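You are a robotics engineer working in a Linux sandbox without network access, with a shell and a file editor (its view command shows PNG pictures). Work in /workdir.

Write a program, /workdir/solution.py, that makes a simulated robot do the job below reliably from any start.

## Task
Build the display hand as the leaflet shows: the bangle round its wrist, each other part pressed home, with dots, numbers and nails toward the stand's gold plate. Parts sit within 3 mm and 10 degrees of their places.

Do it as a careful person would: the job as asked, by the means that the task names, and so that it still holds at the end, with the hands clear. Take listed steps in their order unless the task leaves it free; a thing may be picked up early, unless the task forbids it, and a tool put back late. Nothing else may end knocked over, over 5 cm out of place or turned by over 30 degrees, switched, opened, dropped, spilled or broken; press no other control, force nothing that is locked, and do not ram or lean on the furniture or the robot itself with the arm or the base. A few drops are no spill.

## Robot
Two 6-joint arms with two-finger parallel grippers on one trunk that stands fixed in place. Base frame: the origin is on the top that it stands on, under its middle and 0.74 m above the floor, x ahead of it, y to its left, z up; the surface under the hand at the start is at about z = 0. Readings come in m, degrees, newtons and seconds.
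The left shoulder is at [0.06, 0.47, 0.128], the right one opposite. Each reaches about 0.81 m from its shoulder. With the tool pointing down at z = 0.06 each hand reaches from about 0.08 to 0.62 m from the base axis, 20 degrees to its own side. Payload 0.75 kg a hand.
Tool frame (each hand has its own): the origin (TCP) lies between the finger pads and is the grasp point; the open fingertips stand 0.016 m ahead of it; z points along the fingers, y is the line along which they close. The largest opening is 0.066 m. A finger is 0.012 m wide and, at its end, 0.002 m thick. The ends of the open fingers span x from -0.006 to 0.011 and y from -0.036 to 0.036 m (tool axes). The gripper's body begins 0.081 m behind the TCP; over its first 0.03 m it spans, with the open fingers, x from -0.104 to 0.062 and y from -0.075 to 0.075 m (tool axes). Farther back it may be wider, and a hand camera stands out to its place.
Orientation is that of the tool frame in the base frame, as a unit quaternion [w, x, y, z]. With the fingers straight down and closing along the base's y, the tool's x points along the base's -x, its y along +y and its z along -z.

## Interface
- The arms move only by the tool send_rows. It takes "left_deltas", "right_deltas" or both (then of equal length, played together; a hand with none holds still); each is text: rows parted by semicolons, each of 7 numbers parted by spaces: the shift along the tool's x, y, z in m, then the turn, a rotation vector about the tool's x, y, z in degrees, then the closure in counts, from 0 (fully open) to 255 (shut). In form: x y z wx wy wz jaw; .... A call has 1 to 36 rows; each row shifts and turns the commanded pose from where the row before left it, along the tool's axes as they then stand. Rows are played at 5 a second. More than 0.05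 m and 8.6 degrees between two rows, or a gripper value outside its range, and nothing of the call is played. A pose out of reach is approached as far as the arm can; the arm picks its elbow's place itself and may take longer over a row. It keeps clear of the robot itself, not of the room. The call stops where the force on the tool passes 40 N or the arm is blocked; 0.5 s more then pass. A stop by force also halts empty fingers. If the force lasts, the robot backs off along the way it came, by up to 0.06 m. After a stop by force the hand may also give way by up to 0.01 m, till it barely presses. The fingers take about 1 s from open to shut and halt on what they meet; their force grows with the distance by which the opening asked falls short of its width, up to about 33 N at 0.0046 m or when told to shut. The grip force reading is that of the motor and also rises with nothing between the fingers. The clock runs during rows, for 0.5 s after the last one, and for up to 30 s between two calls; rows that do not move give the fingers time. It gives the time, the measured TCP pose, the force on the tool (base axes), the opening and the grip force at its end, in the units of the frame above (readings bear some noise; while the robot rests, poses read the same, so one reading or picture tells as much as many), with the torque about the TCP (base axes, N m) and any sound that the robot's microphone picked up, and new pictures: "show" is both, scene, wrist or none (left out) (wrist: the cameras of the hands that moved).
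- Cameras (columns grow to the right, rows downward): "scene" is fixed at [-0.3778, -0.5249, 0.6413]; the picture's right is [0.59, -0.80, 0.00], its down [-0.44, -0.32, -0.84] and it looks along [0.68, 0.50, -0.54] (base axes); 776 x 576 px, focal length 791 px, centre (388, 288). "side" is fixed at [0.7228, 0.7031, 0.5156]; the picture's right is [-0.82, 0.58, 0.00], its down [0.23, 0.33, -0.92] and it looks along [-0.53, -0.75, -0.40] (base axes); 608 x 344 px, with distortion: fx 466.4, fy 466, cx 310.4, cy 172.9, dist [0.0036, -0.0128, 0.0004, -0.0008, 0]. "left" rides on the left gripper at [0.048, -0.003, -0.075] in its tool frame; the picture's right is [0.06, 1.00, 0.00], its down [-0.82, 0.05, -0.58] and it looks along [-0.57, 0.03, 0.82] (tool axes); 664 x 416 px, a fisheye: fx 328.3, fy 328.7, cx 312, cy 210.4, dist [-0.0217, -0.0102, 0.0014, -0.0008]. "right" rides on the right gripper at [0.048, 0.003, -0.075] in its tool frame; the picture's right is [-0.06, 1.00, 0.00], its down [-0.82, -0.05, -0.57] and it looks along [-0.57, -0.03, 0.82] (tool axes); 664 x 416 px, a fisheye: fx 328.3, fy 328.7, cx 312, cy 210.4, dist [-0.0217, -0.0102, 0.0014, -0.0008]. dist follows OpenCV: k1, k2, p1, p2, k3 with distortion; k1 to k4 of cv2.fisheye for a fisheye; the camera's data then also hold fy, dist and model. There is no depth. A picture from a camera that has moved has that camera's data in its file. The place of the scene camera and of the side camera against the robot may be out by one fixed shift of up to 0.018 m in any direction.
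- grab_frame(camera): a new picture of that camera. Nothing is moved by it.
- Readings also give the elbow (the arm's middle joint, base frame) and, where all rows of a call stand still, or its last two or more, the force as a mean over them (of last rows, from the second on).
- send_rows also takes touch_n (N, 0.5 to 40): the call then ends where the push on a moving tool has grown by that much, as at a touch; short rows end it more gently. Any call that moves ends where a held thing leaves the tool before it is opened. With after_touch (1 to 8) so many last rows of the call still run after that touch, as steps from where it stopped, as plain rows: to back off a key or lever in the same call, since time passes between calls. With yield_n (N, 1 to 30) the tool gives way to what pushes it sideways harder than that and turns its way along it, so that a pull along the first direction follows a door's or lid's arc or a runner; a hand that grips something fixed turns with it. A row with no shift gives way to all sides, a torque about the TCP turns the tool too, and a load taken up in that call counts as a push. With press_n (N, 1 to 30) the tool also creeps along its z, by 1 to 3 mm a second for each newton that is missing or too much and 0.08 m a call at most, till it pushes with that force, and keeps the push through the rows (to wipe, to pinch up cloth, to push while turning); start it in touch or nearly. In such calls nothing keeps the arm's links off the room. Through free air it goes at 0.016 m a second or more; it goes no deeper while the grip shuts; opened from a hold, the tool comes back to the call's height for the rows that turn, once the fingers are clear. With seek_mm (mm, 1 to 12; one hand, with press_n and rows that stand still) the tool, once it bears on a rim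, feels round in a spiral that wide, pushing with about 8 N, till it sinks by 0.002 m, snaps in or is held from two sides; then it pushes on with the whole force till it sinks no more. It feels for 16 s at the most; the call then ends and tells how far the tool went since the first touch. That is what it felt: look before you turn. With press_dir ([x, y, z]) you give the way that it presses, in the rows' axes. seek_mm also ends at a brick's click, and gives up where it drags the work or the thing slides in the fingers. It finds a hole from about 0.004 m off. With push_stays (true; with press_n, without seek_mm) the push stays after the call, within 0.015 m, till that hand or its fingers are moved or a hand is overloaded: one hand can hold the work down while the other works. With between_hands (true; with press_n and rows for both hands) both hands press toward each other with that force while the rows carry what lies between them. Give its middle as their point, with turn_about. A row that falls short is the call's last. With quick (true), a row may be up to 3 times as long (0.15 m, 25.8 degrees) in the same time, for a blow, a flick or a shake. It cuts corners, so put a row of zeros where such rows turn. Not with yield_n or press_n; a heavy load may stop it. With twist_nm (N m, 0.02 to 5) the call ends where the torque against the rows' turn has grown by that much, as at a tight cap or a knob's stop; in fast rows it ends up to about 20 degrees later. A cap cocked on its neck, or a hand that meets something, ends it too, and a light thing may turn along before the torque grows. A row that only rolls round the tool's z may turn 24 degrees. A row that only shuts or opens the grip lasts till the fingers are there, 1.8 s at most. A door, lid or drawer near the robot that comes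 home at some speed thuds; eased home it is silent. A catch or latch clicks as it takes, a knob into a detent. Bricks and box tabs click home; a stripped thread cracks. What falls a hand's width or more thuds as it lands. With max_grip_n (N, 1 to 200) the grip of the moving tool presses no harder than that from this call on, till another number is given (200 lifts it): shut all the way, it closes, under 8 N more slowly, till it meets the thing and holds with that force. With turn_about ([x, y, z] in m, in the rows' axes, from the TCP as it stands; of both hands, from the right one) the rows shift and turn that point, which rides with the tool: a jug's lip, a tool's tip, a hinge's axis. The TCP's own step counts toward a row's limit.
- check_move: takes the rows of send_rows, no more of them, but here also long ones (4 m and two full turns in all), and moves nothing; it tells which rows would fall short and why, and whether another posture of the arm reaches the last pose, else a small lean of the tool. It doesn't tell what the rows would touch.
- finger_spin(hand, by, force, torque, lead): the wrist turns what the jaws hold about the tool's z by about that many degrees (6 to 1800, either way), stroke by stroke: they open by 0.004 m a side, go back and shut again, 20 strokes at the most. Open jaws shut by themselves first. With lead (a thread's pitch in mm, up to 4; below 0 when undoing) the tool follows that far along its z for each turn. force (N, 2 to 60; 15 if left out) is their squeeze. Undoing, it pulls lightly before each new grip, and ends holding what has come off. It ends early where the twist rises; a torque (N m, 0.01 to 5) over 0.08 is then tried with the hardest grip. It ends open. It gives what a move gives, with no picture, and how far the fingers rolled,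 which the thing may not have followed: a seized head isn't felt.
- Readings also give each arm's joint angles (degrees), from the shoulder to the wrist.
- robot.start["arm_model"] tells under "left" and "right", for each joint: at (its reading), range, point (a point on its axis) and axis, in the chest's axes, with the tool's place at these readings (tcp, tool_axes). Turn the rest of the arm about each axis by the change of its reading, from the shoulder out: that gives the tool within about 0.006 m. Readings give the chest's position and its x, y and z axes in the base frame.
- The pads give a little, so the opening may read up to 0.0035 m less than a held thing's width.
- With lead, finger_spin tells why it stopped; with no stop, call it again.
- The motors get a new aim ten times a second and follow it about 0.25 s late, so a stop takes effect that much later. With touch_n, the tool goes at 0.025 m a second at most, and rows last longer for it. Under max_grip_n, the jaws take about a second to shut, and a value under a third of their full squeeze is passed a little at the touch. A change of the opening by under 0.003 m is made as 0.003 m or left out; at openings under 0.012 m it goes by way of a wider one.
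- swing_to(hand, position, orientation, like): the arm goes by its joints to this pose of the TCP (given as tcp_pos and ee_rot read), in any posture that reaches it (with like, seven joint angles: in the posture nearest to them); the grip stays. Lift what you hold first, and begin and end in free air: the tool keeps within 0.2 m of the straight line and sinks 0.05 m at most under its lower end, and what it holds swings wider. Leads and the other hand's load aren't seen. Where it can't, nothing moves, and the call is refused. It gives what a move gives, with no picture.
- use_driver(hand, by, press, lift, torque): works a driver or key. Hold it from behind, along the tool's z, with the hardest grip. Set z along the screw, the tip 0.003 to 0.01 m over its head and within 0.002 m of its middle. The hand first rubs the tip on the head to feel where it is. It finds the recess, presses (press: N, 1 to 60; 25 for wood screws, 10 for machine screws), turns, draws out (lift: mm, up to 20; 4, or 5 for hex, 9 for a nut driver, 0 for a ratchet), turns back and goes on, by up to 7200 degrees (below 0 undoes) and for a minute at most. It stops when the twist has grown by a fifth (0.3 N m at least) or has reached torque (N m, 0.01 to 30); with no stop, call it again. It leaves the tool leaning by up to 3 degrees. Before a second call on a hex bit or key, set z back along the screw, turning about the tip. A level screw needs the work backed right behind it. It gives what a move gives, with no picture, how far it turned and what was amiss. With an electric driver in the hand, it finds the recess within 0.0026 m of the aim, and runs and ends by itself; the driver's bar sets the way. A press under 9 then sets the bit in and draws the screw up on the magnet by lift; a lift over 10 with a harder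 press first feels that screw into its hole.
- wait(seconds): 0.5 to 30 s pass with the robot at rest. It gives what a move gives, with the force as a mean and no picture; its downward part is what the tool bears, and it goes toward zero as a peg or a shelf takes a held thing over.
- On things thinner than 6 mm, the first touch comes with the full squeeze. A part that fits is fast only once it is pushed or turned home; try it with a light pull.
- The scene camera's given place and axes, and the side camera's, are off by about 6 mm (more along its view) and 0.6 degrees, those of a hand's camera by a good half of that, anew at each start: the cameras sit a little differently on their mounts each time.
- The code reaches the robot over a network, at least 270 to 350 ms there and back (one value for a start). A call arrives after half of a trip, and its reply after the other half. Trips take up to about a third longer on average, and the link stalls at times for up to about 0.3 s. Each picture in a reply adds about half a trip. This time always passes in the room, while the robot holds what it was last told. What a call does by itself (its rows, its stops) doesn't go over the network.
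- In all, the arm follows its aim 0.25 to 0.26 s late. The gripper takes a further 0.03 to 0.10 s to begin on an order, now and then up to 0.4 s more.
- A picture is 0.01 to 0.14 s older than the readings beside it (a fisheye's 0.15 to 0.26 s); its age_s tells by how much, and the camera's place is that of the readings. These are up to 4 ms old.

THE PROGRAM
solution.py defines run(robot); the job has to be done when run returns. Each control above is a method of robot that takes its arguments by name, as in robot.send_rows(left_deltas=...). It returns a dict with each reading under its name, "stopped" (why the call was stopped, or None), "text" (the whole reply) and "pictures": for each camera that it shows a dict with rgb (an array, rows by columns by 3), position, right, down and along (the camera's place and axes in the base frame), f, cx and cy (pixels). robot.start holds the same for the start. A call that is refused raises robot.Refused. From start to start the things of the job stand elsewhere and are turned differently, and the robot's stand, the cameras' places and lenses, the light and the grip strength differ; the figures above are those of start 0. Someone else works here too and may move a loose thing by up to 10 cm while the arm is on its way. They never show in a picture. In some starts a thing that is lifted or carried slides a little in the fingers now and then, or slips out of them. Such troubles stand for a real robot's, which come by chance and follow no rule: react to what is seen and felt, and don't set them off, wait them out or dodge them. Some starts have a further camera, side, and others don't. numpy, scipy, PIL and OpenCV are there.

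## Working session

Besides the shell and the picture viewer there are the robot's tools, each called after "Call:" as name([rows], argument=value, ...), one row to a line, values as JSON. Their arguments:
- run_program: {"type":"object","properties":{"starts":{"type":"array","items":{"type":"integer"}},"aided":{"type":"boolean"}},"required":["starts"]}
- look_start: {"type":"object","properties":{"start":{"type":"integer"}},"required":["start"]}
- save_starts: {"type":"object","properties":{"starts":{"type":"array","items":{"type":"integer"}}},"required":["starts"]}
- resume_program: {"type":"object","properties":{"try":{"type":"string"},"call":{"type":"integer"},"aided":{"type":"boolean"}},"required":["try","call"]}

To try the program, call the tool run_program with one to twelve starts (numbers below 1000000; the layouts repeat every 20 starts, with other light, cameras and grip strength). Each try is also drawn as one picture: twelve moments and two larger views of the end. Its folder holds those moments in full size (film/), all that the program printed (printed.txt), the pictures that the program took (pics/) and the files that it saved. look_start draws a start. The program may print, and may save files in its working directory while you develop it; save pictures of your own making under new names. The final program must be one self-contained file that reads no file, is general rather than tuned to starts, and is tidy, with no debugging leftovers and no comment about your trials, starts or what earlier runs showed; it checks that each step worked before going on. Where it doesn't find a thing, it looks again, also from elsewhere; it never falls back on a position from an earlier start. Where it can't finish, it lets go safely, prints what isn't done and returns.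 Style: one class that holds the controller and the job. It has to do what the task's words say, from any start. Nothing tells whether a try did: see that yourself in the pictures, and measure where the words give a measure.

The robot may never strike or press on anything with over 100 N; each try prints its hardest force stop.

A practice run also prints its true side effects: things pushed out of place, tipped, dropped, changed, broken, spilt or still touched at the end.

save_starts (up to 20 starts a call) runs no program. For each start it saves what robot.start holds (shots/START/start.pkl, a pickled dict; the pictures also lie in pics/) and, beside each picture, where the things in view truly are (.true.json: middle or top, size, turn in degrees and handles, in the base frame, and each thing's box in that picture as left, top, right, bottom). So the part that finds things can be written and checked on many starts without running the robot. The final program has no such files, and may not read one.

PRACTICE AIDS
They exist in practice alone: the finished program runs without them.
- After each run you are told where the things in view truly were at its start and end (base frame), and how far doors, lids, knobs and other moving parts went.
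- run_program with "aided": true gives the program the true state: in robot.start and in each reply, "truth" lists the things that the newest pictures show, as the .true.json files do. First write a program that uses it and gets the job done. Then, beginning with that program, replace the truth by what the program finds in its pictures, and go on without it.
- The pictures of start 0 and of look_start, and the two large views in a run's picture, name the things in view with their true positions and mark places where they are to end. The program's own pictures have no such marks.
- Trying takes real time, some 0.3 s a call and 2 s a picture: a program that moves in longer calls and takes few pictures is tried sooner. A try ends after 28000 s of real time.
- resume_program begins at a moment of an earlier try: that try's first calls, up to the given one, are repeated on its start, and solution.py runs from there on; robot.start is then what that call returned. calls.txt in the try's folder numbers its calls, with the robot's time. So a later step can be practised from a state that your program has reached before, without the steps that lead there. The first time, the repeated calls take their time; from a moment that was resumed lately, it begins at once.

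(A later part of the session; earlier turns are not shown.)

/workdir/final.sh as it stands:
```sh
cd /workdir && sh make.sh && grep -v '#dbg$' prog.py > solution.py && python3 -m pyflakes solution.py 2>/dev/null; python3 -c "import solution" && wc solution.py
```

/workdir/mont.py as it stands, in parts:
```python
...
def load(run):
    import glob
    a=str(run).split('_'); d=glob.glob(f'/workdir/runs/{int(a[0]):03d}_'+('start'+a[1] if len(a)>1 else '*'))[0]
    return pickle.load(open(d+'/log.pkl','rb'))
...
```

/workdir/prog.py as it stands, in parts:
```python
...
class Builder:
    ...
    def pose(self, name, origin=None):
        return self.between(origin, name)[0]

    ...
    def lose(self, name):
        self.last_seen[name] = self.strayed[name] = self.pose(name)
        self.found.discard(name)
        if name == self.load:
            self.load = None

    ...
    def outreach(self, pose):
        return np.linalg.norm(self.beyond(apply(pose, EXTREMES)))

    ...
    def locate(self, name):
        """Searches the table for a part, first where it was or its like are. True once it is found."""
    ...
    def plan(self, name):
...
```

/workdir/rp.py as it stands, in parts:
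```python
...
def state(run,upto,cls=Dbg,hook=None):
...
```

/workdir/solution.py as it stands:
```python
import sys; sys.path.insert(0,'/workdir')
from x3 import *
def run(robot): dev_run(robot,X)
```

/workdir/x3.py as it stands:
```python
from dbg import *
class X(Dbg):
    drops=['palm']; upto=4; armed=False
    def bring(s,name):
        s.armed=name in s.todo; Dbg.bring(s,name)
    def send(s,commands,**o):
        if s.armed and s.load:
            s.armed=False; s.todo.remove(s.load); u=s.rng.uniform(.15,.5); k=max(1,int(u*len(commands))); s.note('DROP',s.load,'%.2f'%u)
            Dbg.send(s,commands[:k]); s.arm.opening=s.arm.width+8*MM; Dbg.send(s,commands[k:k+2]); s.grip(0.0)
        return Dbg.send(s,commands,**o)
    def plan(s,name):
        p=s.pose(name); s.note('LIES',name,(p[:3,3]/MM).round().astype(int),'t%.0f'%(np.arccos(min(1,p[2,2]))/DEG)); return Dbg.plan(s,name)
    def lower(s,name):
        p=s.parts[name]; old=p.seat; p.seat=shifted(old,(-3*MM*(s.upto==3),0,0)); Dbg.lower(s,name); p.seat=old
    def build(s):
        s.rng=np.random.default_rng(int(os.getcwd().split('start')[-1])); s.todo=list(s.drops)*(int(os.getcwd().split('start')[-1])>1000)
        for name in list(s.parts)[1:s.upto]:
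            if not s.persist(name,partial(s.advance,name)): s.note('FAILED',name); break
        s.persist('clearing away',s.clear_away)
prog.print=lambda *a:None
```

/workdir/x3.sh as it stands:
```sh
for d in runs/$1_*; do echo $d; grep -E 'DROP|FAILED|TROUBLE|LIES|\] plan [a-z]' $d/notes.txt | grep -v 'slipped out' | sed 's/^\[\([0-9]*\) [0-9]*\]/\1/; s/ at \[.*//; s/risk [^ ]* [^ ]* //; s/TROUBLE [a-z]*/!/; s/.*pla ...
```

```bash
cd /workdir && sh x3.sh 042; cat rp.py; cat snap.py | head -40
```

```text
runs/042_start1401
22 [236 181 4] t0;c0.96 ;70 [222 280 4] t0;c4.50 ;110 [334 235 4] t0;c1.38 ;123 DROP palm 0.41;142 [337 114 21] t97;c6.71 TO -0.10;186 [220 277 24] t96;c8.48 TO 0.50;252 [234 292 4] t0;c1.45 ;
runs/042_start1403
22 [224 191 4] t0;c0.85 ;66 [217 291 4] t0;c2.48 ;106 [326 237 4] t0;c0.90 ;119 DROP palm 0.29;135 [279 195 24] t90;c6.44 TO 0.50;162 [286 219 24] t91;c6.93 TO 0.50;173 ! the jaws missed it;186 [293 226 23] t91;c7.76 TO 0.50;233 [196 276 4] t0;c0.95 ;
runs/042_start1406
22 [215 201 4] t0;c0.79 ;63 [230 300 4] t0;c2.88 ;104 [325 225 4] t0;c0.93 ;116 DROP palm 0.17;132 [366 209 30] t104;c24.48 TO -0.10;178 [237 295 23] t89;c7.16 TO 0.50;210 [224 270 24] t97;c12.59 TO 0.50;259 [273 328 24] t96;c15.46 TO 0.50;310 [227 323 4] t0;c1.29 ;
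runs/042_start1407
22 [238 217 4] t0;c1.07 ;62 [242 316 4] t0;c2.61 ;65 ! the bangle is not where it was;77 [242 270 4] t1;c2.01 ;118 [344 251 4] t0;c1.03 ;133 DROP palm 0.35;149 [341 199 4] t0;c0.78 ;176 [332 160 31] t105;c7.39 TO -0.10;186 ! the jaws missed it;200 [302 170 33] t106;c20.08 TO 0.50;247 [261 337 4] t0;c0.75 ;
runs/042_start1412
22 [239 236 4] t0;c0.68 ;65 [221 335 4] t0;c2.37 ;104 [334 294 4] t0;c0.74 ;116 DROP palm 0.23;132 [294 266 23] t88;c9.77 TO 0.50;181 [199 318 4] t0;c1.25 ;
runs/042_start1413
22 [184 194 4] t0;c1.06 ;60 [177 294 4] t0;c2.56 ;121 [286 240 3] t0;c1.08 ;131 DROP palm 0.49;147 [329 131 34] t99;c18.13 TO -0.10;190 [182 300 24] t97;c10.37 TO 0.50;237 [158 273 24] t92;c12.57 TO 0.50;264 [135 310 23] t90;c6.05 TO -0.10;271 ! the jaws do not get to it;273 [135 310 23] t90;c6.91 TO -0.10;318 [185 294 24] t97;c10.47 TO 0.50;368 [146 297 4] t0;c1.13 ;
runs/042_start1416
22 [235 174 4] t0;c1.54 ;65 [217 273 4] t0;c4.42 ;103 [331 233 4] t0;c3.79 ;116 DROP palm 0.35;132 [275 166 27] t87;c8.64 TO 0.50;158 [285 168 25] t83;c10.28 TO 0.50;170 ! the jaws missed it;183 [310 152 37] t106;c8.12 TO 0.50;233 [195 254 4] t0;c3.51 ;
runs/042_start927
22 [239 217 4] t0;c1.08 ;64 [243 317 4] t0;c2.42 ;102 [345 253 4] t0;c1.03 ;
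# rebuilds the program's state at a call of a logged try: b=state('15_305',70,prog_module)
import sys,pickle,io,contextlib
from dbg import *
class Stop(BaseException): pass
def state(run,upto,cls=Dbg,hook=None):
    a=run.split('_'); L=pickle.load(open(f'runs/{int(a[0]):03d}_start{a[1]}/log.pkl','rb'))
    class Rp:
        class Refused(Exception): pass
        start=L[0][2]; i=0
        def __getattr__(s,k):
            def f(**a):
                s.i+=1
                if s.i>upto: raise Stop
                assert L[s.i][0]==k,(s.i,k,L[s.i][0]); return L[s.i][2]
            return f
    b=cls(Rp(),save=False,out=io.StringIO())
    with contextlib.redirect_stdout(io.StringIO()):
        try: b.build()
        except Stop: pass
    return b,L
# snap.py RUN_START: replays a try and pickles the state at every discover() of a strayed part
from rp import *
import copy
class S(Dbg):
    def discover(s,view,names,centre,radius,least):
        if set(names)&set(s.strayed):
            d={k:v for k,v in vars(s).items() if k not in('robot','out','shot')}
            pickle.dump((d,view,names,centre,radius,copy.deepcopy(s.robot.T)),open(f'v/s_{sys.argv[1]}_{len(s.robot.log)-1}.pkl','wb'))
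        return Dbg.discover(s,view,names,centre,radius,least)
class Q(Builder):
    def note(s,*a): print(*a)
    def dbg_fit(s,*a): pass
def load(f):
    d,*rest=pickle.load(open(f,'rb')); b=Q.__new__(Q); vars(b).update(d); b.parts=part_list(); return [b]+rest
if __name__=='__main__': state(sys.argv[1],int(sys.argv[2]),S)
```

```bash
cd /workdir && cat > t84.py <<'E'
import json,glob
from rp import *
from PIL import Image
b,L=state('42_927',101)
class R:
    files=['runs/041_start927/pics/%d_left.png'%n for n in (161,165,168)]; log=[0]; last={'time':0}; start={}
    def grab_frame(s,camera):
        if not s.files: raise Stop
        f=s.files.pop(0); p=json.load(open(f[:-3]+'json')); p['rgb']=np.array(Image.open(f).convert('RGB')); return {'pictures':{camera:p}}
b.robot=R(); b.travel=lambda g:None; b.grip=lambda o:None; b.dbg_truth=lambda *a:None
b.lose('palm'); print(b.locate('palm'), b.pose('palm').round(3), b.bounds)
b.out=sys.stdout
for lw in ([0.125],[0.048,0.125],[0.03]):
    b.leeways=np.array(lw); m=b.plan('palm'); print(lw,'outreach',[round(b.outreach(s.pose@m.grasp),3) for s in m.stops])
E
timeout 570 python3 t84.py | cut -c1-260; grep -c "slipped out" runs/042_*/notes.txt
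```

```text
True [[-0.2 -0.1 -1.   0.3]
 [-1.   0.   0.2  0.3]
 [ 0.   1.  -0.1  0. ]
 [ 0.   0.   0.   1. ]] [0.4 0.4 0.3]
[0 0] plan RELAY [16.8 17.  18.  17.1]
[0 0] plan palm cost 16.05 risk 5.4 0.0 left TO [242.7 316.6  20.7] up 0.50 at [-61.6   9.6  43.7] z [ 0.6 -0.8  0. ] y [0.8 0.5 0.3] q [ 48.5  24.3 103.6 -18.8  94.   91.1]
[0.125] outreach [np.float64(0.058), np.float64(0.0)]
[0 0] plan RELAY [12.7 12.6 12.9 13. ]
[0 0] plan palm cost 7.70 risk 0.0 0.0 left TO [242.7 316.6  26.2] up -0.10 at [-47.8  11.5  34.7] z [-0.2 -1.   0.1] y [-0.4  0.  -0.9] q [ 43.   -1.2 132.4  15.8  52.9 103.2]
[0.048, 0.125] outreach [np.float64(0.0), np.float64(0.0)]
[0 0] plan RELAY [12.7 12.6 12.9 13. ]
[0 0] plan palm cost 7.70 risk 0.0 0.0 left TO [242.7 316.6  26.2] up -0.10 at [-47.8  11.5  34.7] z [-0.2 -1.   0.1] y [-0.4  0.  -0.9] q [ 43.   -1.2 132.4  15.8  52.9 103.2]
[0.03] outreach [np.float64(0.0), np.float64(0.0)]
runs/042_start1401/notes.txt:1
runs/042_start1403/notes.txt:2
runs/042_start1406/notes.txt:2
runs/042_start1407/notes.txt:2
runs/042_start1412/notes.txt:1
runs/042_start1413/notes.txt:3
runs/042_start1416/notes.txt:2
runs/042_start927/notes.txt:0
```

```bash
cd /workdir && sh final.sh && cp solution.py sol043.py && cp prog.py prog043.py && cp -r src src043 && diff sol041.py solution.py; python3 -c "import solution; print('ok')"; awk 'length>112' solution.py | wc -l
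```

```text
  2072  13272 105194 solution.py
853a854,855
>         self.leeways = np.array([0.048, 0.125])  # for the hand past these bounds: as a rule, and if it must
>         self.leeway = self.leeways[0]
1151a1154,1156
>             out = self.outreach(self.jaws_at(self.arm, commands[-1]))
>             if out > ROOM:
>                 self.leeways = np.unique(np.minimum(self.leeways, 0.8 * out))
1261a1267,1269
>     def outreach(self, pose):
>         return np.linalg.norm(self.beyond(apply(pose, EXTREMES)))
> 
1645c1653
<         return np.sum((self.beyond(apply(pose, EXTREMES)) / 0.025) ** 2) + 3 * failures
---
>         return (5 * self.outreach(pose) / self.leeway) ** 2 + 3 * failures
1706c1714
<     def plan(self, name):
---
>     def best_move(self, name):
1719,1725c1727,1737
<         if not move and not stands(here):
<             move = self.righting(name, here, rests)
<         if not move:
<             self.misses += [here] * (name in self.strayed)
<             self.lose(name)
<             raise RuntimeError("no grasp reaches both the part and its seat")
<         return move
---
>         return move if move or stands(here) else self.righting(name, here, rests)
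> 
>     def plan(self, name):
>         for leeway in self.leeways:
>             self.leeway = leeway
>             move = self.best_move(name)
>             if move:
>                 return move
>         self.misses += [self.pose(name)] * (name in self.strayed)
>         self.lose(name)
>         raise RuntimeError("no grasp reaches both the part and its seat")
ok
0
```

Call:
run_program(starts=[933,934,935,936,937,938,939,940,941,942,943,944])

```text
start 933: the program ran to its end; ended at 1259 s after 629 calls; force stops 0; side effects: none; picture: runs/043_start933/film.png
truly, at the start (base frame, m): hand stand middle [0.156, 0.001, 0.017], turned 61.0 degrees; jade bangle middle [0.176, 0.294, 0.01], turned -86.0 degrees; wrist piece middle [0.182, 0.194, 0.032], turned -86.0 degrees; palm piece middle [0.284, 0.252, 0.046], turned -86.0 degrees; thumb piece middle [0.284, -0.272, 0.031], turned -83.0 degrees; index finger piece middle [0.27, -0.162, 0.038], turned -83.0 degrees; middle finger piece middle [0.288, -0.309, 0.044], turned -83.0 degrees; ring finger piece middle [0.275, -0.199, 0.041], turned -83.0 degrees; little finger piece middle [0.279, -0.235, 0.033], turned -83.0 degrees; red nail tip middle [0.185, -0.21, 0.021], turned -83.0 degrees; pink nail tip middle [0.198, -0.32, 0.021], turned -83.0 degrees; gold nail tip middle [0.18, -0.173, 0.021], turned -83.0 degrees; purple nail tip middle [0.189, -0.247, 0.021], turned -83.0 degrees; teal nail tip middle [0.194, -0.283, 0.021], turned -83.0 degrees; pink staff t-shirt middle [0.384, 0.496, 0.049], its own corners (two of the hem, then the upper outer ends) [[0.508, 0.501, 0.013], [0.373, 0.499, 0.005], [0.485, 0.571, 0.005], [0.458, 0.434, 0.005]], the middle of its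 top edge [0.247, 0.526, 0.006], 12% lying open; shirt basket middle [0.375, 0.5, 0.035], turned -90.0 degrees
truly, at the end (base frame, m): hand stand middle [0.156, 0.001, 0.017], turned 61.0 degrees; jade bangle middle [0.157, 0.001, 0.024], turned 143.0 degrees; wrist piece middle [0.156, 0.001, 0.046], turned 61.0 degrees; palm piece middle [0.15, -0.009, 0.1], turned 60.0 degrees; thumb piece middle [0.128, -0.048, 0.118], turned 61.0 degrees; index finger piece middle [0.14, -0.027, 0.163], turned 61.0 degrees; middle finger piece middle [0.15, -0.008, 0.17], turned 62.0 degrees; ring finger piece middle [0.161, 0.01, 0.166], turned 60.0 degrees; little finger piece middle [0.171, 0.028, 0.158], turned 61.0 degrees; red nail tip middle [0.129, -0.048, 0.152], turned 61.0 degrees; pink nail tip middle [0.14, -0.027, 0.204], turned 60.0 degrees; gold nail tip middle [0.151, -0.009, 0.217], turned 56.0 degrees; purple nail tip middle [0.161, 0.01, 0.21], turned 57.0 degrees; teal nail tip middle [0.172, 0.028, 0.195], turned 61.0 degrees; grey hand part tray middle [0.224, 0.249, 0.006], turned -87.0 degrees; white finger tray middle [0.23, -0.242, 0.009], turned -83.0 degrees

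start 934: the program ran to its end; ended at 1202 s after 617 calls; force stops 0; side effects: none; picture: runs/043_start934/film.png
truly, at the start (base frame, m): hand stand middle [0.209, -0.007, 0.017], turned -168.0 degrees; jade bangle middle [0.229, 0.304, 0.01], turned -95.0 degrees; wrist piece middle [0.221, 0.204, 0.032], turned -95.0 degrees; palm piece middle [0.329, 0.248, 0.046], turned -95.0 degrees; thumb piece middle [0.307, -0.292, 0.031], turned -95.0 degrees; index finger piece middle [0.317, -0.181, 0.038], turned -95.0 degrees; middle finger piece middle [0.304, -0.329, 0.044], turned -95.0 degrees; ring finger piece middle [0.313, -0.218, 0.041], turned -95.0 degrees; little finger piece middle [0.31, -0.255, 0.033], turned -95.0 degrees; red nail tip middle [0.223, -0.21, 0.021], turned -95.0 degrees; pink nail tip middle [0.214, -0.321, 0.021], turned -95.0 degrees; gold nail tip middle [0.226, -0.173, 0.021], turned -95.0 degrees; purple nail tip middle [0.22, -0.247, 0.021], turned -95.0 degrees; teal nail tip middle [0.217, -0.284, 0.021], turned -95.0 degrees; white finger tray middle [0.26, -0.251, 0.009], turned -95.0 degrees; display hand leaflet middle [0.529, -0.212, 0.133], turned -82.0 degrees
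truly, at the end (base frame, m): hand stand middle [0.209, -0.007, 0.017], turned -168.0 degrees; jade bangle middle [0.208, -0.009, 0.024], turned 61.0 degrees; wrist piece middle [0.21, -0.008, 0.046], turned -168.0 degrees; palm piece middle [0.221, -0.006, 0.1], turned -168.0 degrees; thumb piece middle [0.264, 0.003, 0.118], turned -168.0 degrees; index finger piece middle [0.24, -0.002, 0.163], turned -166.0 degrees; middle finger piece middle [0.22, -0.006, 0.17], turned -169.0 degrees; ring finger piece middle [0.199, -0.01, 0.166], turned -169.0 degrees; little finger piece middle [0.179, -0.014, 0.158], turned -167.0 degrees; red nail tip middle [0.264, 0.004, 0.152], turned -170.0 degrees; pink nail tip middle [0.24, -0.001, 0.204], turned -166.0 degrees; gold nail tip middle [0.22, -0.006, 0.217], turned -168.0 degrees; purple nail tip middle [0.199, -0.01, 0.21], turned -172.0 degrees; teal nail tip middle [0.179, -0.014, 0.194], turned -170.0 degrees; white finger tray middle [0.261, -0.251, 0.009], turned -95.0 degrees; grey hand part tray middle [0.27, 0.253, 0.006], turned -95.0 degrees

start 935: the program ran to its end; ended at 1219 s after 588 calls; force stops 0; side effects: none; picture: runs/043_start935/film.png
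truly, at the start (base frame, m): hand stand middle [0.25, -0.054, 0.017], turned 156.0 degrees; jade bangle middle [0.284, 0.24, 0.01], turned -95.0 degrees; wrist piece middle [0.276, 0.141, 0.032], turned -95.0 degrees; palm piece middle [0.384, 0.184, 0.046], turned -95.0 degrees; thumb piece middle [0.389, -0.317, 0.031], turned -84.0 degrees; index finger piece middle [0.378, -0.206, 0.038], turned -84.0 degrees; middle finger piece middle [0.393, -0.354, 0.044], turned -84.0 degrees; ring finger piece middle [0.382, -0.243, 0.041], turned -84.0 degrees; little finger piece middle [0.386, -0.28, 0.033], turned -84.0 degrees; red nail tip middle [0.292, -0.252, 0.021], turned -84.0 degrees; pink nail tip middle [0.303, -0.363, 0.021], turned -84.0 degrees; gold nail tip middle [0.288, -0.215, 0.021], turned -84.0 degrees; purple nail tip middle [0.296, -0.289, 0.021], turned -84.0 degrees; teal nail tip middle [0.299, -0.326, 0.021], turned -84.0 degrees; pink staff t-shirt middle [0.484, 0.446, 0.049], its own corners (two of the hem, then the upper outer ends) [[0.608, 0.451, 0.013], [0.472, 0.449, 0.005], [0.585, 0.521, 0.005], [0.558, 0.384, 0.005]], the middle of its top edge [0.347, 0.477, 0.006], 12% lying open; shirt basket middle [0.475, 0.45, 0.035], turned -90.0 degrees
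truly, at the end (base frame, m): hand stand middle [0.25, -0.054, 0.017], turned 156.0 degrees; jade bangle middle [0.248, -0.055, 0.024], turned 58.0 degrees; wrist piece middle [0.25, -0.055, 0.046], turned 156.0 degrees; palm piece middle [0.26, -0.059, 0.1], turned 157.0 degrees; thumb piece middle [0.301, -0.077, 0.118], turned 157.0 degrees; index finger piece middle [0.279, -0.067, 0.163], turned 157.0 degrees; middle finger piece middle [0.259, -0.059, 0.17], turned 157.0 degrees; ring finger piece middle [0.24, -0.051, 0.166], turned 156.0 degrees; little finger piece middle [0.221, -0.042, 0.158], turned 157.0 degrees; red nail tip middle [0.301, -0.076, 0.153], turned 158.0 degrees; pink nail tip middle [0.279, -0.067, 0.204], turned 157.0 degrees; gold nail tip middle [0.259, -0.059, 0.217], turned 158.0 degrees; purple nail tip middle [0.24, -0.05, 0.211], turned 155.0 degrees; teal nail tip middle [0.221, -0.042, 0.195], turned 156.0 degrees; white finger tray middle [0.336, -0.285, 0.009], turned -84.0 degrees; grey hand part tray middle [0.325, 0.189, 0.006], turned -95.0 degrees

start 936: the program ran to its end; ended at 1153 s after 587 calls; force stops 0; side effects: none; picture: runs/043_start936/film.png
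truly, at the start (base frame, m): hand stand middle [0.299, -0.035, 0.017], turned -180.0 degrees; jade bangle middle [0.225, 0.276, 0.01], turned -79.0 degrees; wrist piece middle [0.245, 0.178, 0.032], turned -79.0 degrees; palm piece middle [0.337, 0.249, 0.046], turned -79.0 degrees; thumb piece middle [0.325, -0.277, 0.031], turned -90.0 degrees; index finger piece middle [0.325, -0.166, 0.038], turned -90.0 degrees; middle finger piece middle [0.325, -0.314, 0.044], turned -90.0 degrees; ring finger piece middle [0.325, -0.203, 0.041], turned -90.0 degrees; little finger piece middle [0.325, -0.24, 0.033], turned -90.0 degrees; red nail tip middle [0.234, -0.203, 0.021], turned -90.0 degrees; pink nail tip middle [0.234, -0.314, 0.021], turned -90.0 degrees; gold nail tip middle [0.234, -0.166, 0.021], turned -90.0 degrees; purple nail tip middle [0.234, -0.24, 0.021], turned -90.0 degrees; teal nail tip middle [0.234, -0.277, 0.021], turned -90.0 degrees; display hand leaflet middle [0.541, -0.074, 0.133], turned -85.0 degrees; white finger tray middle [0.275, -0.24, 0.009], turned -90.0 degrees
truly, at the end (base frame, m): hand stand middle [0.299, -0.035, 0.017], turned -180.0 degrees; jade bangle middle [0.298, -0.036, 0.024], turned -13.0 degrees; wrist piece middle [0.299, -0.035, 0.046], turned -180.0 degrees; palm piece middle [0.31, -0.035, 0.1], turned 180.0 degrees; thumb piece middle [0.355, -0.036, 0.118], turned 179.0 degrees; index finger piece middle [0.33, -0.036, 0.163], turned 179.0 degrees; middle finger piece middle [0.309, -0.035, 0.17], turned 180.0 degrees; ring finger piece middle [0.288, -0.035, 0.166], turned 180.0 degrees; little finger piece middle [0.267, -0.035, 0.158], turned -180.0 degrees; red nail tip middle [0.355, -0.035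, 0.152], turned 179.0 degrees; pink nail tip middle [0.33, -0.035, 0.204], turned 177.0 degrees; gold nail tip middle [0.309, -0.036, 0.217], turned 179.0 degrees; purple nail tip middle [0.288, -0.035, 0.21], turned -177.0 degrees; teal nail tip middle [0.267, -0.035, 0.194], turned 178.0 degrees; white finger tray middle [0.276, -0.241, 0.009], turned -90.0 degrees; grey hand part tray middle [0.278, 0.238, 0.006], turned -79.0 degrees

start 937: the program ran to its end; ended at 1579 s after 719 calls; force stops 0; side effects: none; picture: runs/043_start937/film.png
truly, at the start (base frame, m): hand stand middle [0.315, -0.038, 0.017], turned -129.0 degrees; jade bangle middle [0.281, 0.268, 0.01], turned -90.0 degrees; wrist piece middle [0.28, 0.169, 0.032], turned -90.0 degrees; palm piece middle [0.386, 0.219, 0.046], turned -90.0 degrees; thumb piece middle [0.372, -0.332, 0.031], turned -89.0 degrees; index finger piece middle [0.37, -0.221, 0.038], turned -89.0 degrees; middle finger piece middle [0.373, -0.369, 0.044], turned -89.0 degrees; ring finger piece middle [0.371, -0.258, 0.041], turned -89.0 degrees; little finger piece middle [0.372, -0.295, 0.033], turned -89.0 degrees; red nail tip middle [0.28, -0.26, 0.021], turned -89.0 degrees; pink nail tip middle [0.282, -0.371, 0.021], turned -89.0 degrees; gold nail tip middle [0.28, -0.223, 0.021], turned -89.0 degrees; purple nail tip middle [0.281, -0.297, 0.021], turned -89.0 degrees; teal nail tip middle [0.282, -0.334, 0.021], turned -89.0 degrees; white finger tray middle [0.322, -0.296, 0.009], turned -89.0 degrees; grey hand part tray middle [0.326, 0.22, 0.006], turned -90.0 degrees
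truly, at the end (base frame, m): hand stand middle [0.315, -0.038, 0.017], turned -129.0 degrees; jade bangle middle [0.316, -0.038, 0.024], turned 142.0 degrees; wrist piece middle [0.316, -0.038, 0.046], turned -130.0 degrees; palm piece middle [0.323, -0.029, 0.1], turned -130.0 degrees; thumb piece middle [0.352, 0.005, 0.118], turned -129.0 degrees; index finger piece middle [0.336, -0.014, 0.163], turned -130.0 degrees; middle finger piece middle [0.323, -0.03, 0.17], turned -127.0 degrees; ring finger piece middle [0.309, -0.046, 0.166], turned -131.0 degrees; little finger piece middle [0.296, -0.062, 0.158], turned -130.0 degrees; red nail tip middle [0.351, 0.005, 0.152], turned -126.0 degrees; pink nail tip middle [0.336, -0.014, 0.204], turned -132.0 degrees; gold nail tip middle [0.322, -0.03, 0.217], turned -127.0 degrees; purple nail tip middle [0.309, -0.046, 0.21], turned -131.0 degrees; teal nail tip middle [0.295, -0.062, 0.194], turned -128.0 degrees; white finger tray middle [0.321, -0.297, 0.009], turned -89.0 degrees; grey hand part tray middle [0.326, 0.22, 0.006], turned -90.0 degrees
bangle: the jaws do not get to it
thumb nail: it does not go onto its seat

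start 938: the program ran to its end; ended at 1095 s after 567 calls; force stops 0; side effects: none; picture: runs/043_start938/film.png
truly, at the start (base frame, m): hand stand middle [0.224, -0.014, 0.017], turned 172.0 degrees; jade bangle middle [0.21, 0.291, 0.01], turned -78.0 degrees; wrist piece middle [0.23, 0.193, 0.032], turned -78.0 degrees; palm piece middle [0.323, 0.265, 0.046], turned -78.0 degrees; thumb piece middle [0.33, -0.292, 0.031], turned -87.0 degrees; index finger piece middle [0.324, -0.181, 0.038], turned -87.0 degrees; middle finger piece middle [0.333, -0.329, 0.044], turned -87.0 degrees; ring finger piece middle [0.326, -0.218, 0.041], turned -87.0 degrees; little finger piece middle [0.328, -0.255, 0.033], turned -87.0 degrees; red nail tip middle [0.236, -0.223, 0.021], turned -87.0 degrees; pink nail tip middle [0.242, -0.334, 0.021], turned -87.0 degrees; gold nail tip middle [0.234, -0.186, 0.021], turned -87.0 degrees; purple nail tip middle [0.238, -0.26, 0.021], turned -87.0 degrees; teal nail tip middle [0.24, -0.297, 0.021], turned -87.0 degrees; display hand leaflet middle [0.538, -0.113, 0.133], turned -88.0 degrees; grey hand part tray middle [0.264, 0.253, 0.006], turned -78.0 degrees
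truly, at the end (base frame, m): hand stand middle [0.224, -0.014, 0.017], turned 172.0 degrees; jade bangle middle [0.224, -0.017, 0.024], turned 95.0 degrees; wrist piece middle [0.224, -0.015, 0.046], turned 172.0 degrees; palm piece middle [0.236, -0.017, 0.1], turned 173.0 degrees; thumb piece middle [0.28, -0.022, 0.118], turned 173.0 degrees; index finger piece middle [0.256, -0.019, 0.163], turned 173.0 degrees; middle finger piece middle [0.235, -0.016, 0.17], turned 173.0 degrees; ring finger piece middle [0.214, -0.014, 0.166], turned 172.0 degrees; little finger piece middle [0.193, -0.011, 0.158], turned 173.0 degrees; red nail tip middle [0.28, -0.022, 0.152], turned 172.0 degrees; pink nail tip middle [0.255, -0.019, 0.204], turned 174.0 degrees; gold nail tip middle [0.235, -0.016, 0.217], turned 172.0 degrees; purple nail tip middle [0.214, -0.014, 0.21], turned 172.0 degrees; teal nail tip middle [0.193, -0.011, 0.195], turned 171.0 degrees; grey hand part tray middle [0.264, 0.254, 0.006], turned -78.0 degrees; white finger tray middle [0.28, -0.258, 0.009], turned -87.0 degrees

start 939: the program ran to its end; ended at 1251 s after 626 calls; force stops 0; side effects: none; picture: runs/043_start939/film.png
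truly, at the start (base frame, m): hand stand middle [0.238, 0.015, 0.017], turned -145.0 degrees; jade bangle middle [0.229, 0.317, 0.01], turned -98.0 degrees; wrist piece middle [0.215, 0.218, 0.032], turned -98.0 degrees; palm piece middle [0.326, 0.255, 0.046], turned -98.0 degrees; thumb piece middle [0.313, -0.288, 0.031], turned -89.0 degrees; index finger piece middle [0.31, -0.177, 0.038], turned -89.0 degrees; middle finger piece middle [0.313, -0.325, 0.044], turned -89.0 degrees; ring finger piece middle [0.311, -0.214, 0.041], turned -89.0 degrees; little finger piece middle [0.312, -0.251, 0.033], turned -89.0 degrees; red nail tip middle [0.221, -0.216, 0.021], turned -89.0 degrees; pink nail tip middle [0.223, -0.327, 0.021], turned -89.0 degrees; gold nail tip middle [0.22, -0.179, 0.021], turned -89.0 degrees; purple nail tip middle [0.221, -0.253, 0.021], turned -89.0 degrees; teal nail tip middle [0.222, -0.29, 0.021], turned -89.0 degrees; display hand leaflet middle [0.49, -0.225, 0.133], turned -92.0 degrees; white finger tray middle [0.262, -0.252, 0.009], turned -89.0 degrees
truly, at the end (base frame, m): hand stand middle [0.237, 0.014, 0.017], turned -144.0 degrees; jade bangle middle [0.237, 0.012, 0.024], turned 28.0 degrees; wrist piece middle [0.238, 0.014, 0.046], turned -144.0 degrees; palm piece middle [0.247, 0.021, 0.1], turned -143.0 degrees; thumb piece middle [0.283, 0.047, 0.118], turned -145.0 degrees; index finger piece middle [0.263, 0.032, 0.163], turned -143.0 degrees; middle finger piece middle [0.246, 0.02, 0.17], turned -143.0 degrees; ring finger piece middle [0.229, 0.007, 0.166], turned -144.0 degrees; little finger piece middle [0.213, -0.005, 0.158], turned -145.0 degrees; red nail tip middle [0.283, 0.048, 0.152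], turned -147.0 degrees; pink nail tip middle [0.263, 0.033, 0.204], turned -145.0 degrees; gold nail tip middle [0.246, 0.02, 0.217], turned -144.0 degrees; purple nail tip middle [0.229, 0.008, 0.21], turned -143.0 degrees; teal nail tip middle [0.213, -0.004, 0.195], turned -145.0 degrees; white finger tray middle [0.261, -0.254, 0.009], turned -89.0 degrees; grey hand part tray middle [0.266, 0.264, 0.006], turned -98.0 degrees

start 940: the program ran to its end; ended at 1055 s after 526 calls; force stops 0; side effects: none; picture: runs/043_start940/film.png
truly, at the start (base frame, m): hand stand middle [0.167, -0.047, 0.017], turned -178.0 degrees; jade bangle middle [0.18, 0.288, 0.01], turned -90.0 degrees; wrist piece middle [0.18, 0.188, 0.032], turned -90.0 degrees; palm piece middle [0.285, 0.24, 0.046], turned -90.0 degrees; thumb piece middle [0.27, -0.28, 0.031], turned -84.0 degrees; index finger piece middle [0.259, -0.169, 0.038], turned -84.0 degrees; middle finger piece middle [0.273, -0.316, 0.044], turned -84.0 degrees; ring finger piece middle [0.262, -0.206, 0.041], turned -84.0 degrees; little finger piece middle [0.266, -0.243, 0.033], turned -84.0 degrees; red nail tip middle [0.172, -0.215, 0.021], turned -84.0 degrees; pink nail tip middle [0.183, -0.325, 0.021], turned -84.0 degrees; gold nail tip middle [0.169, -0.178, 0.021], turned -84.0 degrees; purple nail tip middle [0.176, -0.252, 0.021], turned -84.0 degrees; teal nail tip middle [0.179, -0.288, 0.021], turned -84.0 degrees; white finger tray middle [0.216, -0.248, 0.009], turned -84.0 degrees; display hand leaflet middle [0.508, -0.194, 0.133], turned -90.0 degrees
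truly, at the end (base frame, m): hand stand middle [0.167, -0.048, 0.017], turned -178.0 degrees; jade bangle middle [0.165, -0.048, 0.024], turned 117.0 degrees; wrist piece middle [0.167, -0.049, 0.046], turned -178.0 degrees; palm piece middle [0.179, -0.048, 0.1], turned -178.0 degrees; thumb piece middle [0.223, -0.047, 0.118], turned -179.0 degrees; index finger piece middle [0.199, -0.047, 0.163], turned -180.0 degrees; middle finger piece middle [0.178, -0.048, 0.17], turned -179.0 degrees; ring finger piece middle [0.157, -0.049, 0.166], turned -180.0 degrees; little finger piece middle [0.136, -0.05, 0.158], turned -179.0 degrees; red nail tip middle [0.223, -0.046, 0.153], turned -178.0 degrees; pink nail tip middle [0.198, -0.047, 0.204], turned -179.0 degrees; gold nail tip middle [0.177, -0.048, 0.217], turned -176.0 degrees; purple nail tip middle [0.156, -0.048, 0.21], turned 179.0 degrees; teal nail tip middle [0.136, -0.049, 0.194], turned -179.0 degrees; white finger tray middle [0.217, -0.248, 0.009], turned -84.0 degrees; grey hand part tray middle [0.225, 0.24, 0.006], turned -90.0 degrees

start 941: the program ran to its end; ended at 1176 s after 595 calls; force stops 0; side effects: none; picture: runs/043_start941/film.png
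truly, at the start (base frame, m): hand stand middle [0.264, -0.015, 0.017], turned -160.0 degrees; jade bangle middle [0.22, 0.286, 0.01], turned -80.0 degrees; wrist piece middle [0.237, 0.187, 0.032], turned -80.0 degrees; palm piece middle [0.331, 0.256, 0.046], turned -80.0 degrees; thumb piece middle [0.336, -0.267, 0.031], turned -77.0 degrees; index finger piece middle [0.312, -0.159, 0.038], turned -77.0 degrees; middle finger piece middle [0.344, -0.303, 0.044], turned -77.0 degrees; ring finger piece middle [0.32, -0.195, 0.041], turned -77.0 degrees; little finger piece middle [0.328, -0.231, 0.033], turned -77.0 degrees; red nail tip middle [0.232, -0.214, 0.021], turned -77.0 degrees; pink nail tip middle [0.256, -0.323, 0.021], turned -77.0 degrees; gold nail tip middle [0.224, -0.178, 0.021], turned -77.0 degrees; purple nail tip middle [0.24, -0.251, 0.021], turned -77.0 degrees; teal nail tip middle [0.248, -0.287, 0.021], turned -77.0 degrees; white finger tray middle [0.279, -0.242, 0.009], turned -77.0 degrees; display hand leaflet middle [0.572, -0.15, 0.133], turned -86.0 degrees
truly, at the end (base frame, m): hand stand middle [0.265, -0.015, 0.017], turned -161.0 degrees; jade bangle middle [0.264, -0.017, 0.024], turned -3.0 degrees; wrist piece middle [0.265, -0.016, 0.046], turned -160.0 degrees; palm piece middle [0.276, -0.012, 0.1], turned -160.0 degrees; thumb piece middle [0.317, 0.003, 0.118], turned -160.0 degrees; index finger piece middle [0.294, -0.005, 0.163], turned -160.0 degrees; middle finger piece middle [0.275, -0.012, 0.17], turned -160.0 degrees; ring finger piece middle [0.255, -0.02, 0.166], turned -160.0 degrees; little finger piece middle [0.235, -0.027, 0.158], turned -160.0 degrees; red nail tip middle [0.317, 0.004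, 0.153], turned -160.0 degrees; pink nail tip middle [0.294, -0.005, 0.204], turned -161.0 degrees; gold nail tip middle [0.275, -0.012, 0.217], turned -164.0 degrees; purple nail tip middle [0.255, -0.019, 0.21], turned -161.0 degrees; teal nail tip middle [0.235, -0.027, 0.194], turned -156.0 degrees; grey hand part tray middle [0.272, 0.246, 0.006], turned -80.0 degrees; white finger tray middle [0.28, -0.242, 0.009], turned -77.0 degrees

start 942: the program ran to its end; ended at 1126 s after 558 calls; force stops 0; side effects: none; picture: runs/043_start942/film.png
truly, at the start (base frame, m): hand stand middle [0.151, 0.002, 0.017], turned -5.0 degrees; jade bangle middle [0.19, 0.317, 0.01], turned -96.0 degrees; wrist piece middle [0.179, 0.218, 0.032], turned -96.0 degrees; palm piece middle [0.289, 0.258, 0.046], turned -96.0 degrees; thumb piece middle [0.284, -0.275, 0.031], turned -87.0 degrees; index finger piece middle [0.278, -0.164, 0.038], turned -87.0 degrees; middle finger piece middle [0.285, -0.312, 0.044], turned -87.0 degrees; ring finger piece middle [0.28, -0.201, 0.041], turned -87.0 degrees; little finger piece middle [0.282, -0.238, 0.033], turned -87.0 degrees; red nail tip middle [0.189, -0.205, 0.021], turned -87.0 degrees; pink nail tip middle [0.195, -0.316, 0.021], turned -87.0 degrees; gold nail tip middle [0.188, -0.168, 0.021], turned -87.0 degrees; purple nail tip middle [0.191, -0.242, 0.021], turned -87.0 degrees; teal nail tip middle [0.193, -0.279, 0.021], turned -87.0 degrees; pink staff t-shirt middle [0.384, 0.496, 0.049], its own corners (two of the hem, then the upper outer ends) [[0.508, 0.501, 0.013], [0.372, 0.499, 0.005], [0.485, 0.571, 0.005], [0.458, 0.434, 0.005]], the middle of its top edge [0.247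, 0.526, 0.006], 12% lying open; shirt basket middle [0.375, 0.5, 0.035], turned -90.0 degrees
truly, at the end (base frame, m): hand stand middle [0.152, 0.001, 0.017], turned -6.0 degrees; jade bangle middle [0.152, 0.002, 0.024], turned 69.0 degrees; wrist piece middle [0.152, 0.002, 0.046], turned -6.0 degrees; palm piece middle [0.14, 0.003, 0.1], turned -6.0 degrees; thumb piece middle [0.096, 0.008, 0.118], turned -6.0 degrees; index finger piece middle [0.121, 0.006, 0.163], turned -6.0 degrees; middle finger piece middle [0.142, 0.003, 0.17], turned -7.0 degrees; ring finger piece middle [0.162, 0.001, 0.166], turned -6.0 degrees; little finger piece middle [0.183, -0.001, 0.158], turned -6.0 degrees; red nail tip middle [0.096, 0.008, 0.152], turned -7.0 degrees; pink nail tip middle [0.121, 0.005, 0.204], turned -5.0 degrees; gold nail tip middle [0.141, 0.002, 0.217], turned -6.0 degrees; purple nail tip middle [0.162, 0.0, 0.21], turned -7.0 degrees; teal nail tip middle [0.183, -0.002, 0.194], turned -1.0 degrees; grey hand part tray middle [0.229, 0.264, 0.006], turned -96.0 degrees; white finger tray middle [0.232, -0.241, 0.009], turned -87.0 degrees

start 943: the program ran to its end; ended at 1156 s after 600 calls; force stops 0; side effects: none; picture: runs/043_start943/film.png
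truly, at the start (base frame, m): hand stand middle [0.206, -0.017, 0.017], turned 3.0 degrees; jade bangle middle [0.213, 0.293, 0.01], turned -86.0 degrees; wrist piece middle [0.22, 0.193, 0.032], turned -86.0 degrees; palm piece middle [0.321, 0.251, 0.046], turned -86.0 degrees; thumb piece middle [0.324, -0.287, 0.031], turned -91.0 degrees; index finger piece middle [0.325, -0.176, 0.038], turned -91.0 degrees; middle finger piece middle [0.324, -0.324, 0.044], turned -91.0 degrees; ring finger piece middle [0.325, -0.213, 0.041], turned -91.0 degrees; little finger piece middle [0.324, -0.25, 0.033], turned -91.0 degrees; red nail tip middle [0.234, -0.213, 0.021], turned -91.0 degrees; pink nail tip middle [0.233, -0.324, 0.021], turned -91.0 degrees; gold nail tip middle [0.234, -0.176, 0.021], turned -91.0 degrees; purple nail tip middle [0.234, -0.25, 0.021], turned -91.0 degrees; teal nail tip middle [0.233, -0.287, 0.021], turned -91.0 degrees; white finger tray middle [0.274, -0.25, 0.009], turned -91.0 degrees; grey hand part tray middle [0.261, 0.248, 0.006], turned -86.0 degrees
truly, at the end (base frame, m): hand stand middle [0.205, -0.018, 0.017], turned 4.0 degrees; jade bangle middle [0.205, -0.018, 0.024], turned 100.0 degrees; wrist piece middle [0.205, -0.017, 0.046], turned 5.0 degrees; palm piece middle [0.193, -0.018, 0.1], turned 4.0 degrees; thumb piece middle [0.149, -0.021, 0.118], turned 4.0 degrees; index finger piece middle [0.174, -0.02, 0.163], turned 4.0 degrees; middle finger piece middle [0.195, -0.018, 0.17], turned 8.0 degrees; ring finger piece middle [0.215, -0.016, 0.166], turned 4.0 degrees; little finger piece middle [0.236, -0.015, 0.158], turned 6.0 degrees; red nail tip middle [0.149, -0.022, 0.153], turned 3.0 degrees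; pink nail tip middle [0.174, -0.02, 0.204], turned 3.0 degrees; gold nail tip middle [0.194, -0.019, 0.217], turned 8.0 degrees; purple nail tip middle [0.215, -0.017, 0.21], turned 3.0 degrees; teal nail tip middle [0.236, -0.015, 0.194], turned 8.0 degrees; grey hand part tray middle [0.261, 0.249, 0.006], turned -86.0 degrees; white finger tray middle [0.275, -0.251, 0.009], turned -91.0 degrees

start 944: the program ran to its end; ended at 1208 s after 564 calls; force stops 0; side effects: none; picture: runs/043_start944/film.png
truly, at the start (base frame, m): hand stand middle [0.285, 0.019, 0.017], turned 87.0 degrees; jade bangle middle [0.28, 0.364, 0.01], turned -86.0 degrees; wrist piece middle [0.288, 0.264, 0.032], turned -86.0 degrees; palm piece middle [0.389, 0.324, 0.046], turned -86.0 degrees; thumb piece middle [0.385, -0.242, 0.031], turned -90.0 degrees; index finger piece middle [0.384, -0.131, 0.038], turned -90.0 degrees; middle finger piece middle [0.385, -0.279, 0.044], turned -90.0 degrees; ring finger piece middle [0.385, -0.168, 0.041], turned -90.0 degrees; little finger piece middle [0.385, -0.205, 0.033], turned -90.0 degrees; red nail tip middle [0.294, -0.168, 0.021], turned -90.0 degrees; pink nail tip middle [0.295, -0.279, 0.021], turned -90.0 degrees; gold nail tip middle [0.294, -0.131, 0.021], turned -90.0 degrees; purple nail tip middle [0.294, -0.205, 0.021], turned -90.0 degrees; teal nail tip middle [0.295, -0.242, 0.021], turned -90.0 degrees; white finger tray middle [0.335, -0.205, 0.009], turned -90.0 degrees; display hand leaflet middle [0.594, -0.191, 0.133], turned -92.0 degrees
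truly, at the end (base frame, m): hand stand middle [0.285, 0.018, 0.017], turned 87.0 degrees; jade bangle middle [0.285, 0.018, 0.024], turned 148.0 degrees; wrist piece middle [0.284, 0.018, 0.046], turned 87.0 degrees; palm piece middle [0.283, 0.007, 0.1], turned 87.0 degrees; thumb piece middle [0.281, -0.038, 0.118], turned 87.0 degrees; index finger piece middle [0.282, -0.013, 0.163], turned 88.0 degrees; middle finger piece middle [0.283, 0.008, 0.17], turned 88.0 degrees; ring finger piece middle [0.284, 0.029, 0.166], turned 87.0 degrees; little finger piece middle [0.285, 0.05, 0.158], turned 87.0 degrees; red nail tip middle [0.282, -0.038, 0.152], turned 88.0 degrees; pink nail tip middle [0.283, -0.013, 0.205], turned 88.0 degrees; gold nail tip middle [0.283, 0.007, 0.217], turned 88.0 degrees; purple nail tip middle [0.285, 0.028, 0.21], turned 87.0 degrees; teal nail tip middle [0.286, 0.05, 0.194], turned 87.0 degrees; grey hand part tray middle [0.329, 0.32, 0.006], turned -86.0 degrees; white finger tray middle [0.336, -0.205, 0.009], turned -90.0 degrees
```

```bash
cd /workdir && cmp solution.py sol043.py && cmp solution.py runs/043_start944/solution.py && echo same; grep -n -E "^(import|from) " solution.py; grep -n -i -E "dbg|open\(|pickle|truth|/workdir|\.note\(" solution.py; grep -c "^class " solution.py; grep -n "print(" solution.py; for d in runs/043_*; do echo "$d: $(tr '\n' ';' < $d/printed.txt)"; done
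```

```text
same
8:from functools import lru_cache, partial
9:from itertools import combinations, compress, islice, product, takewhile
10:from types import SimpleNamespace as Record
12:import cv2
13:import numpy as np
14:from scipy.ndimage import gaussian_filter1d, uniform_filter1d
15:from scipy.optimize import linear_sum_assignment
16:from scipy.spatial import ConvexHull
17:from scipy.spatial.distance import cdist
18:from scipy.spatial.transform import Rotation
1
1973:            print(f"{name}: it lies off the wrist's middle")
2056:                print(f"{label}: {trouble}")
2058:                print(f"{label}: {trouble}")
2066:                print("Not fitted:", ", ".join(steps[len(self.built):]))
runs/043_start933: 
runs/043_start934: 
runs/043_start935: 
runs/043_start936: 
runs/043_start937: bangle: the jaws do not get to it;thumb nail: it does not go onto its seat;
runs/043_start938: 
runs/043_start939: 
runs/043_start940: 
runs/043_start941: 
runs/043_start942: 
runs/043_start943: 
runs/043_start944: 
```

View /workdir/runs/043_start937/film.png

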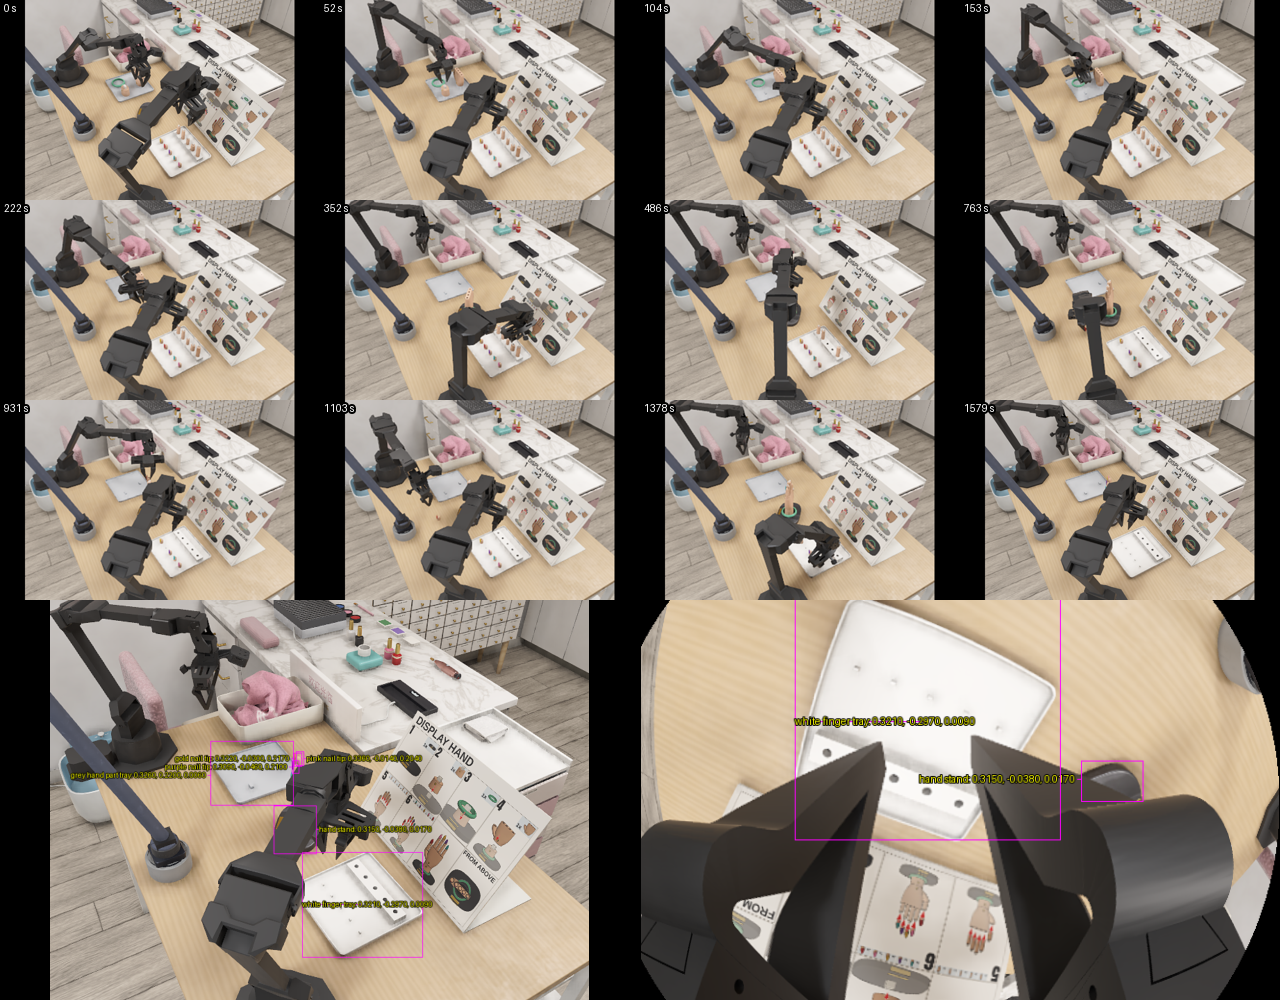

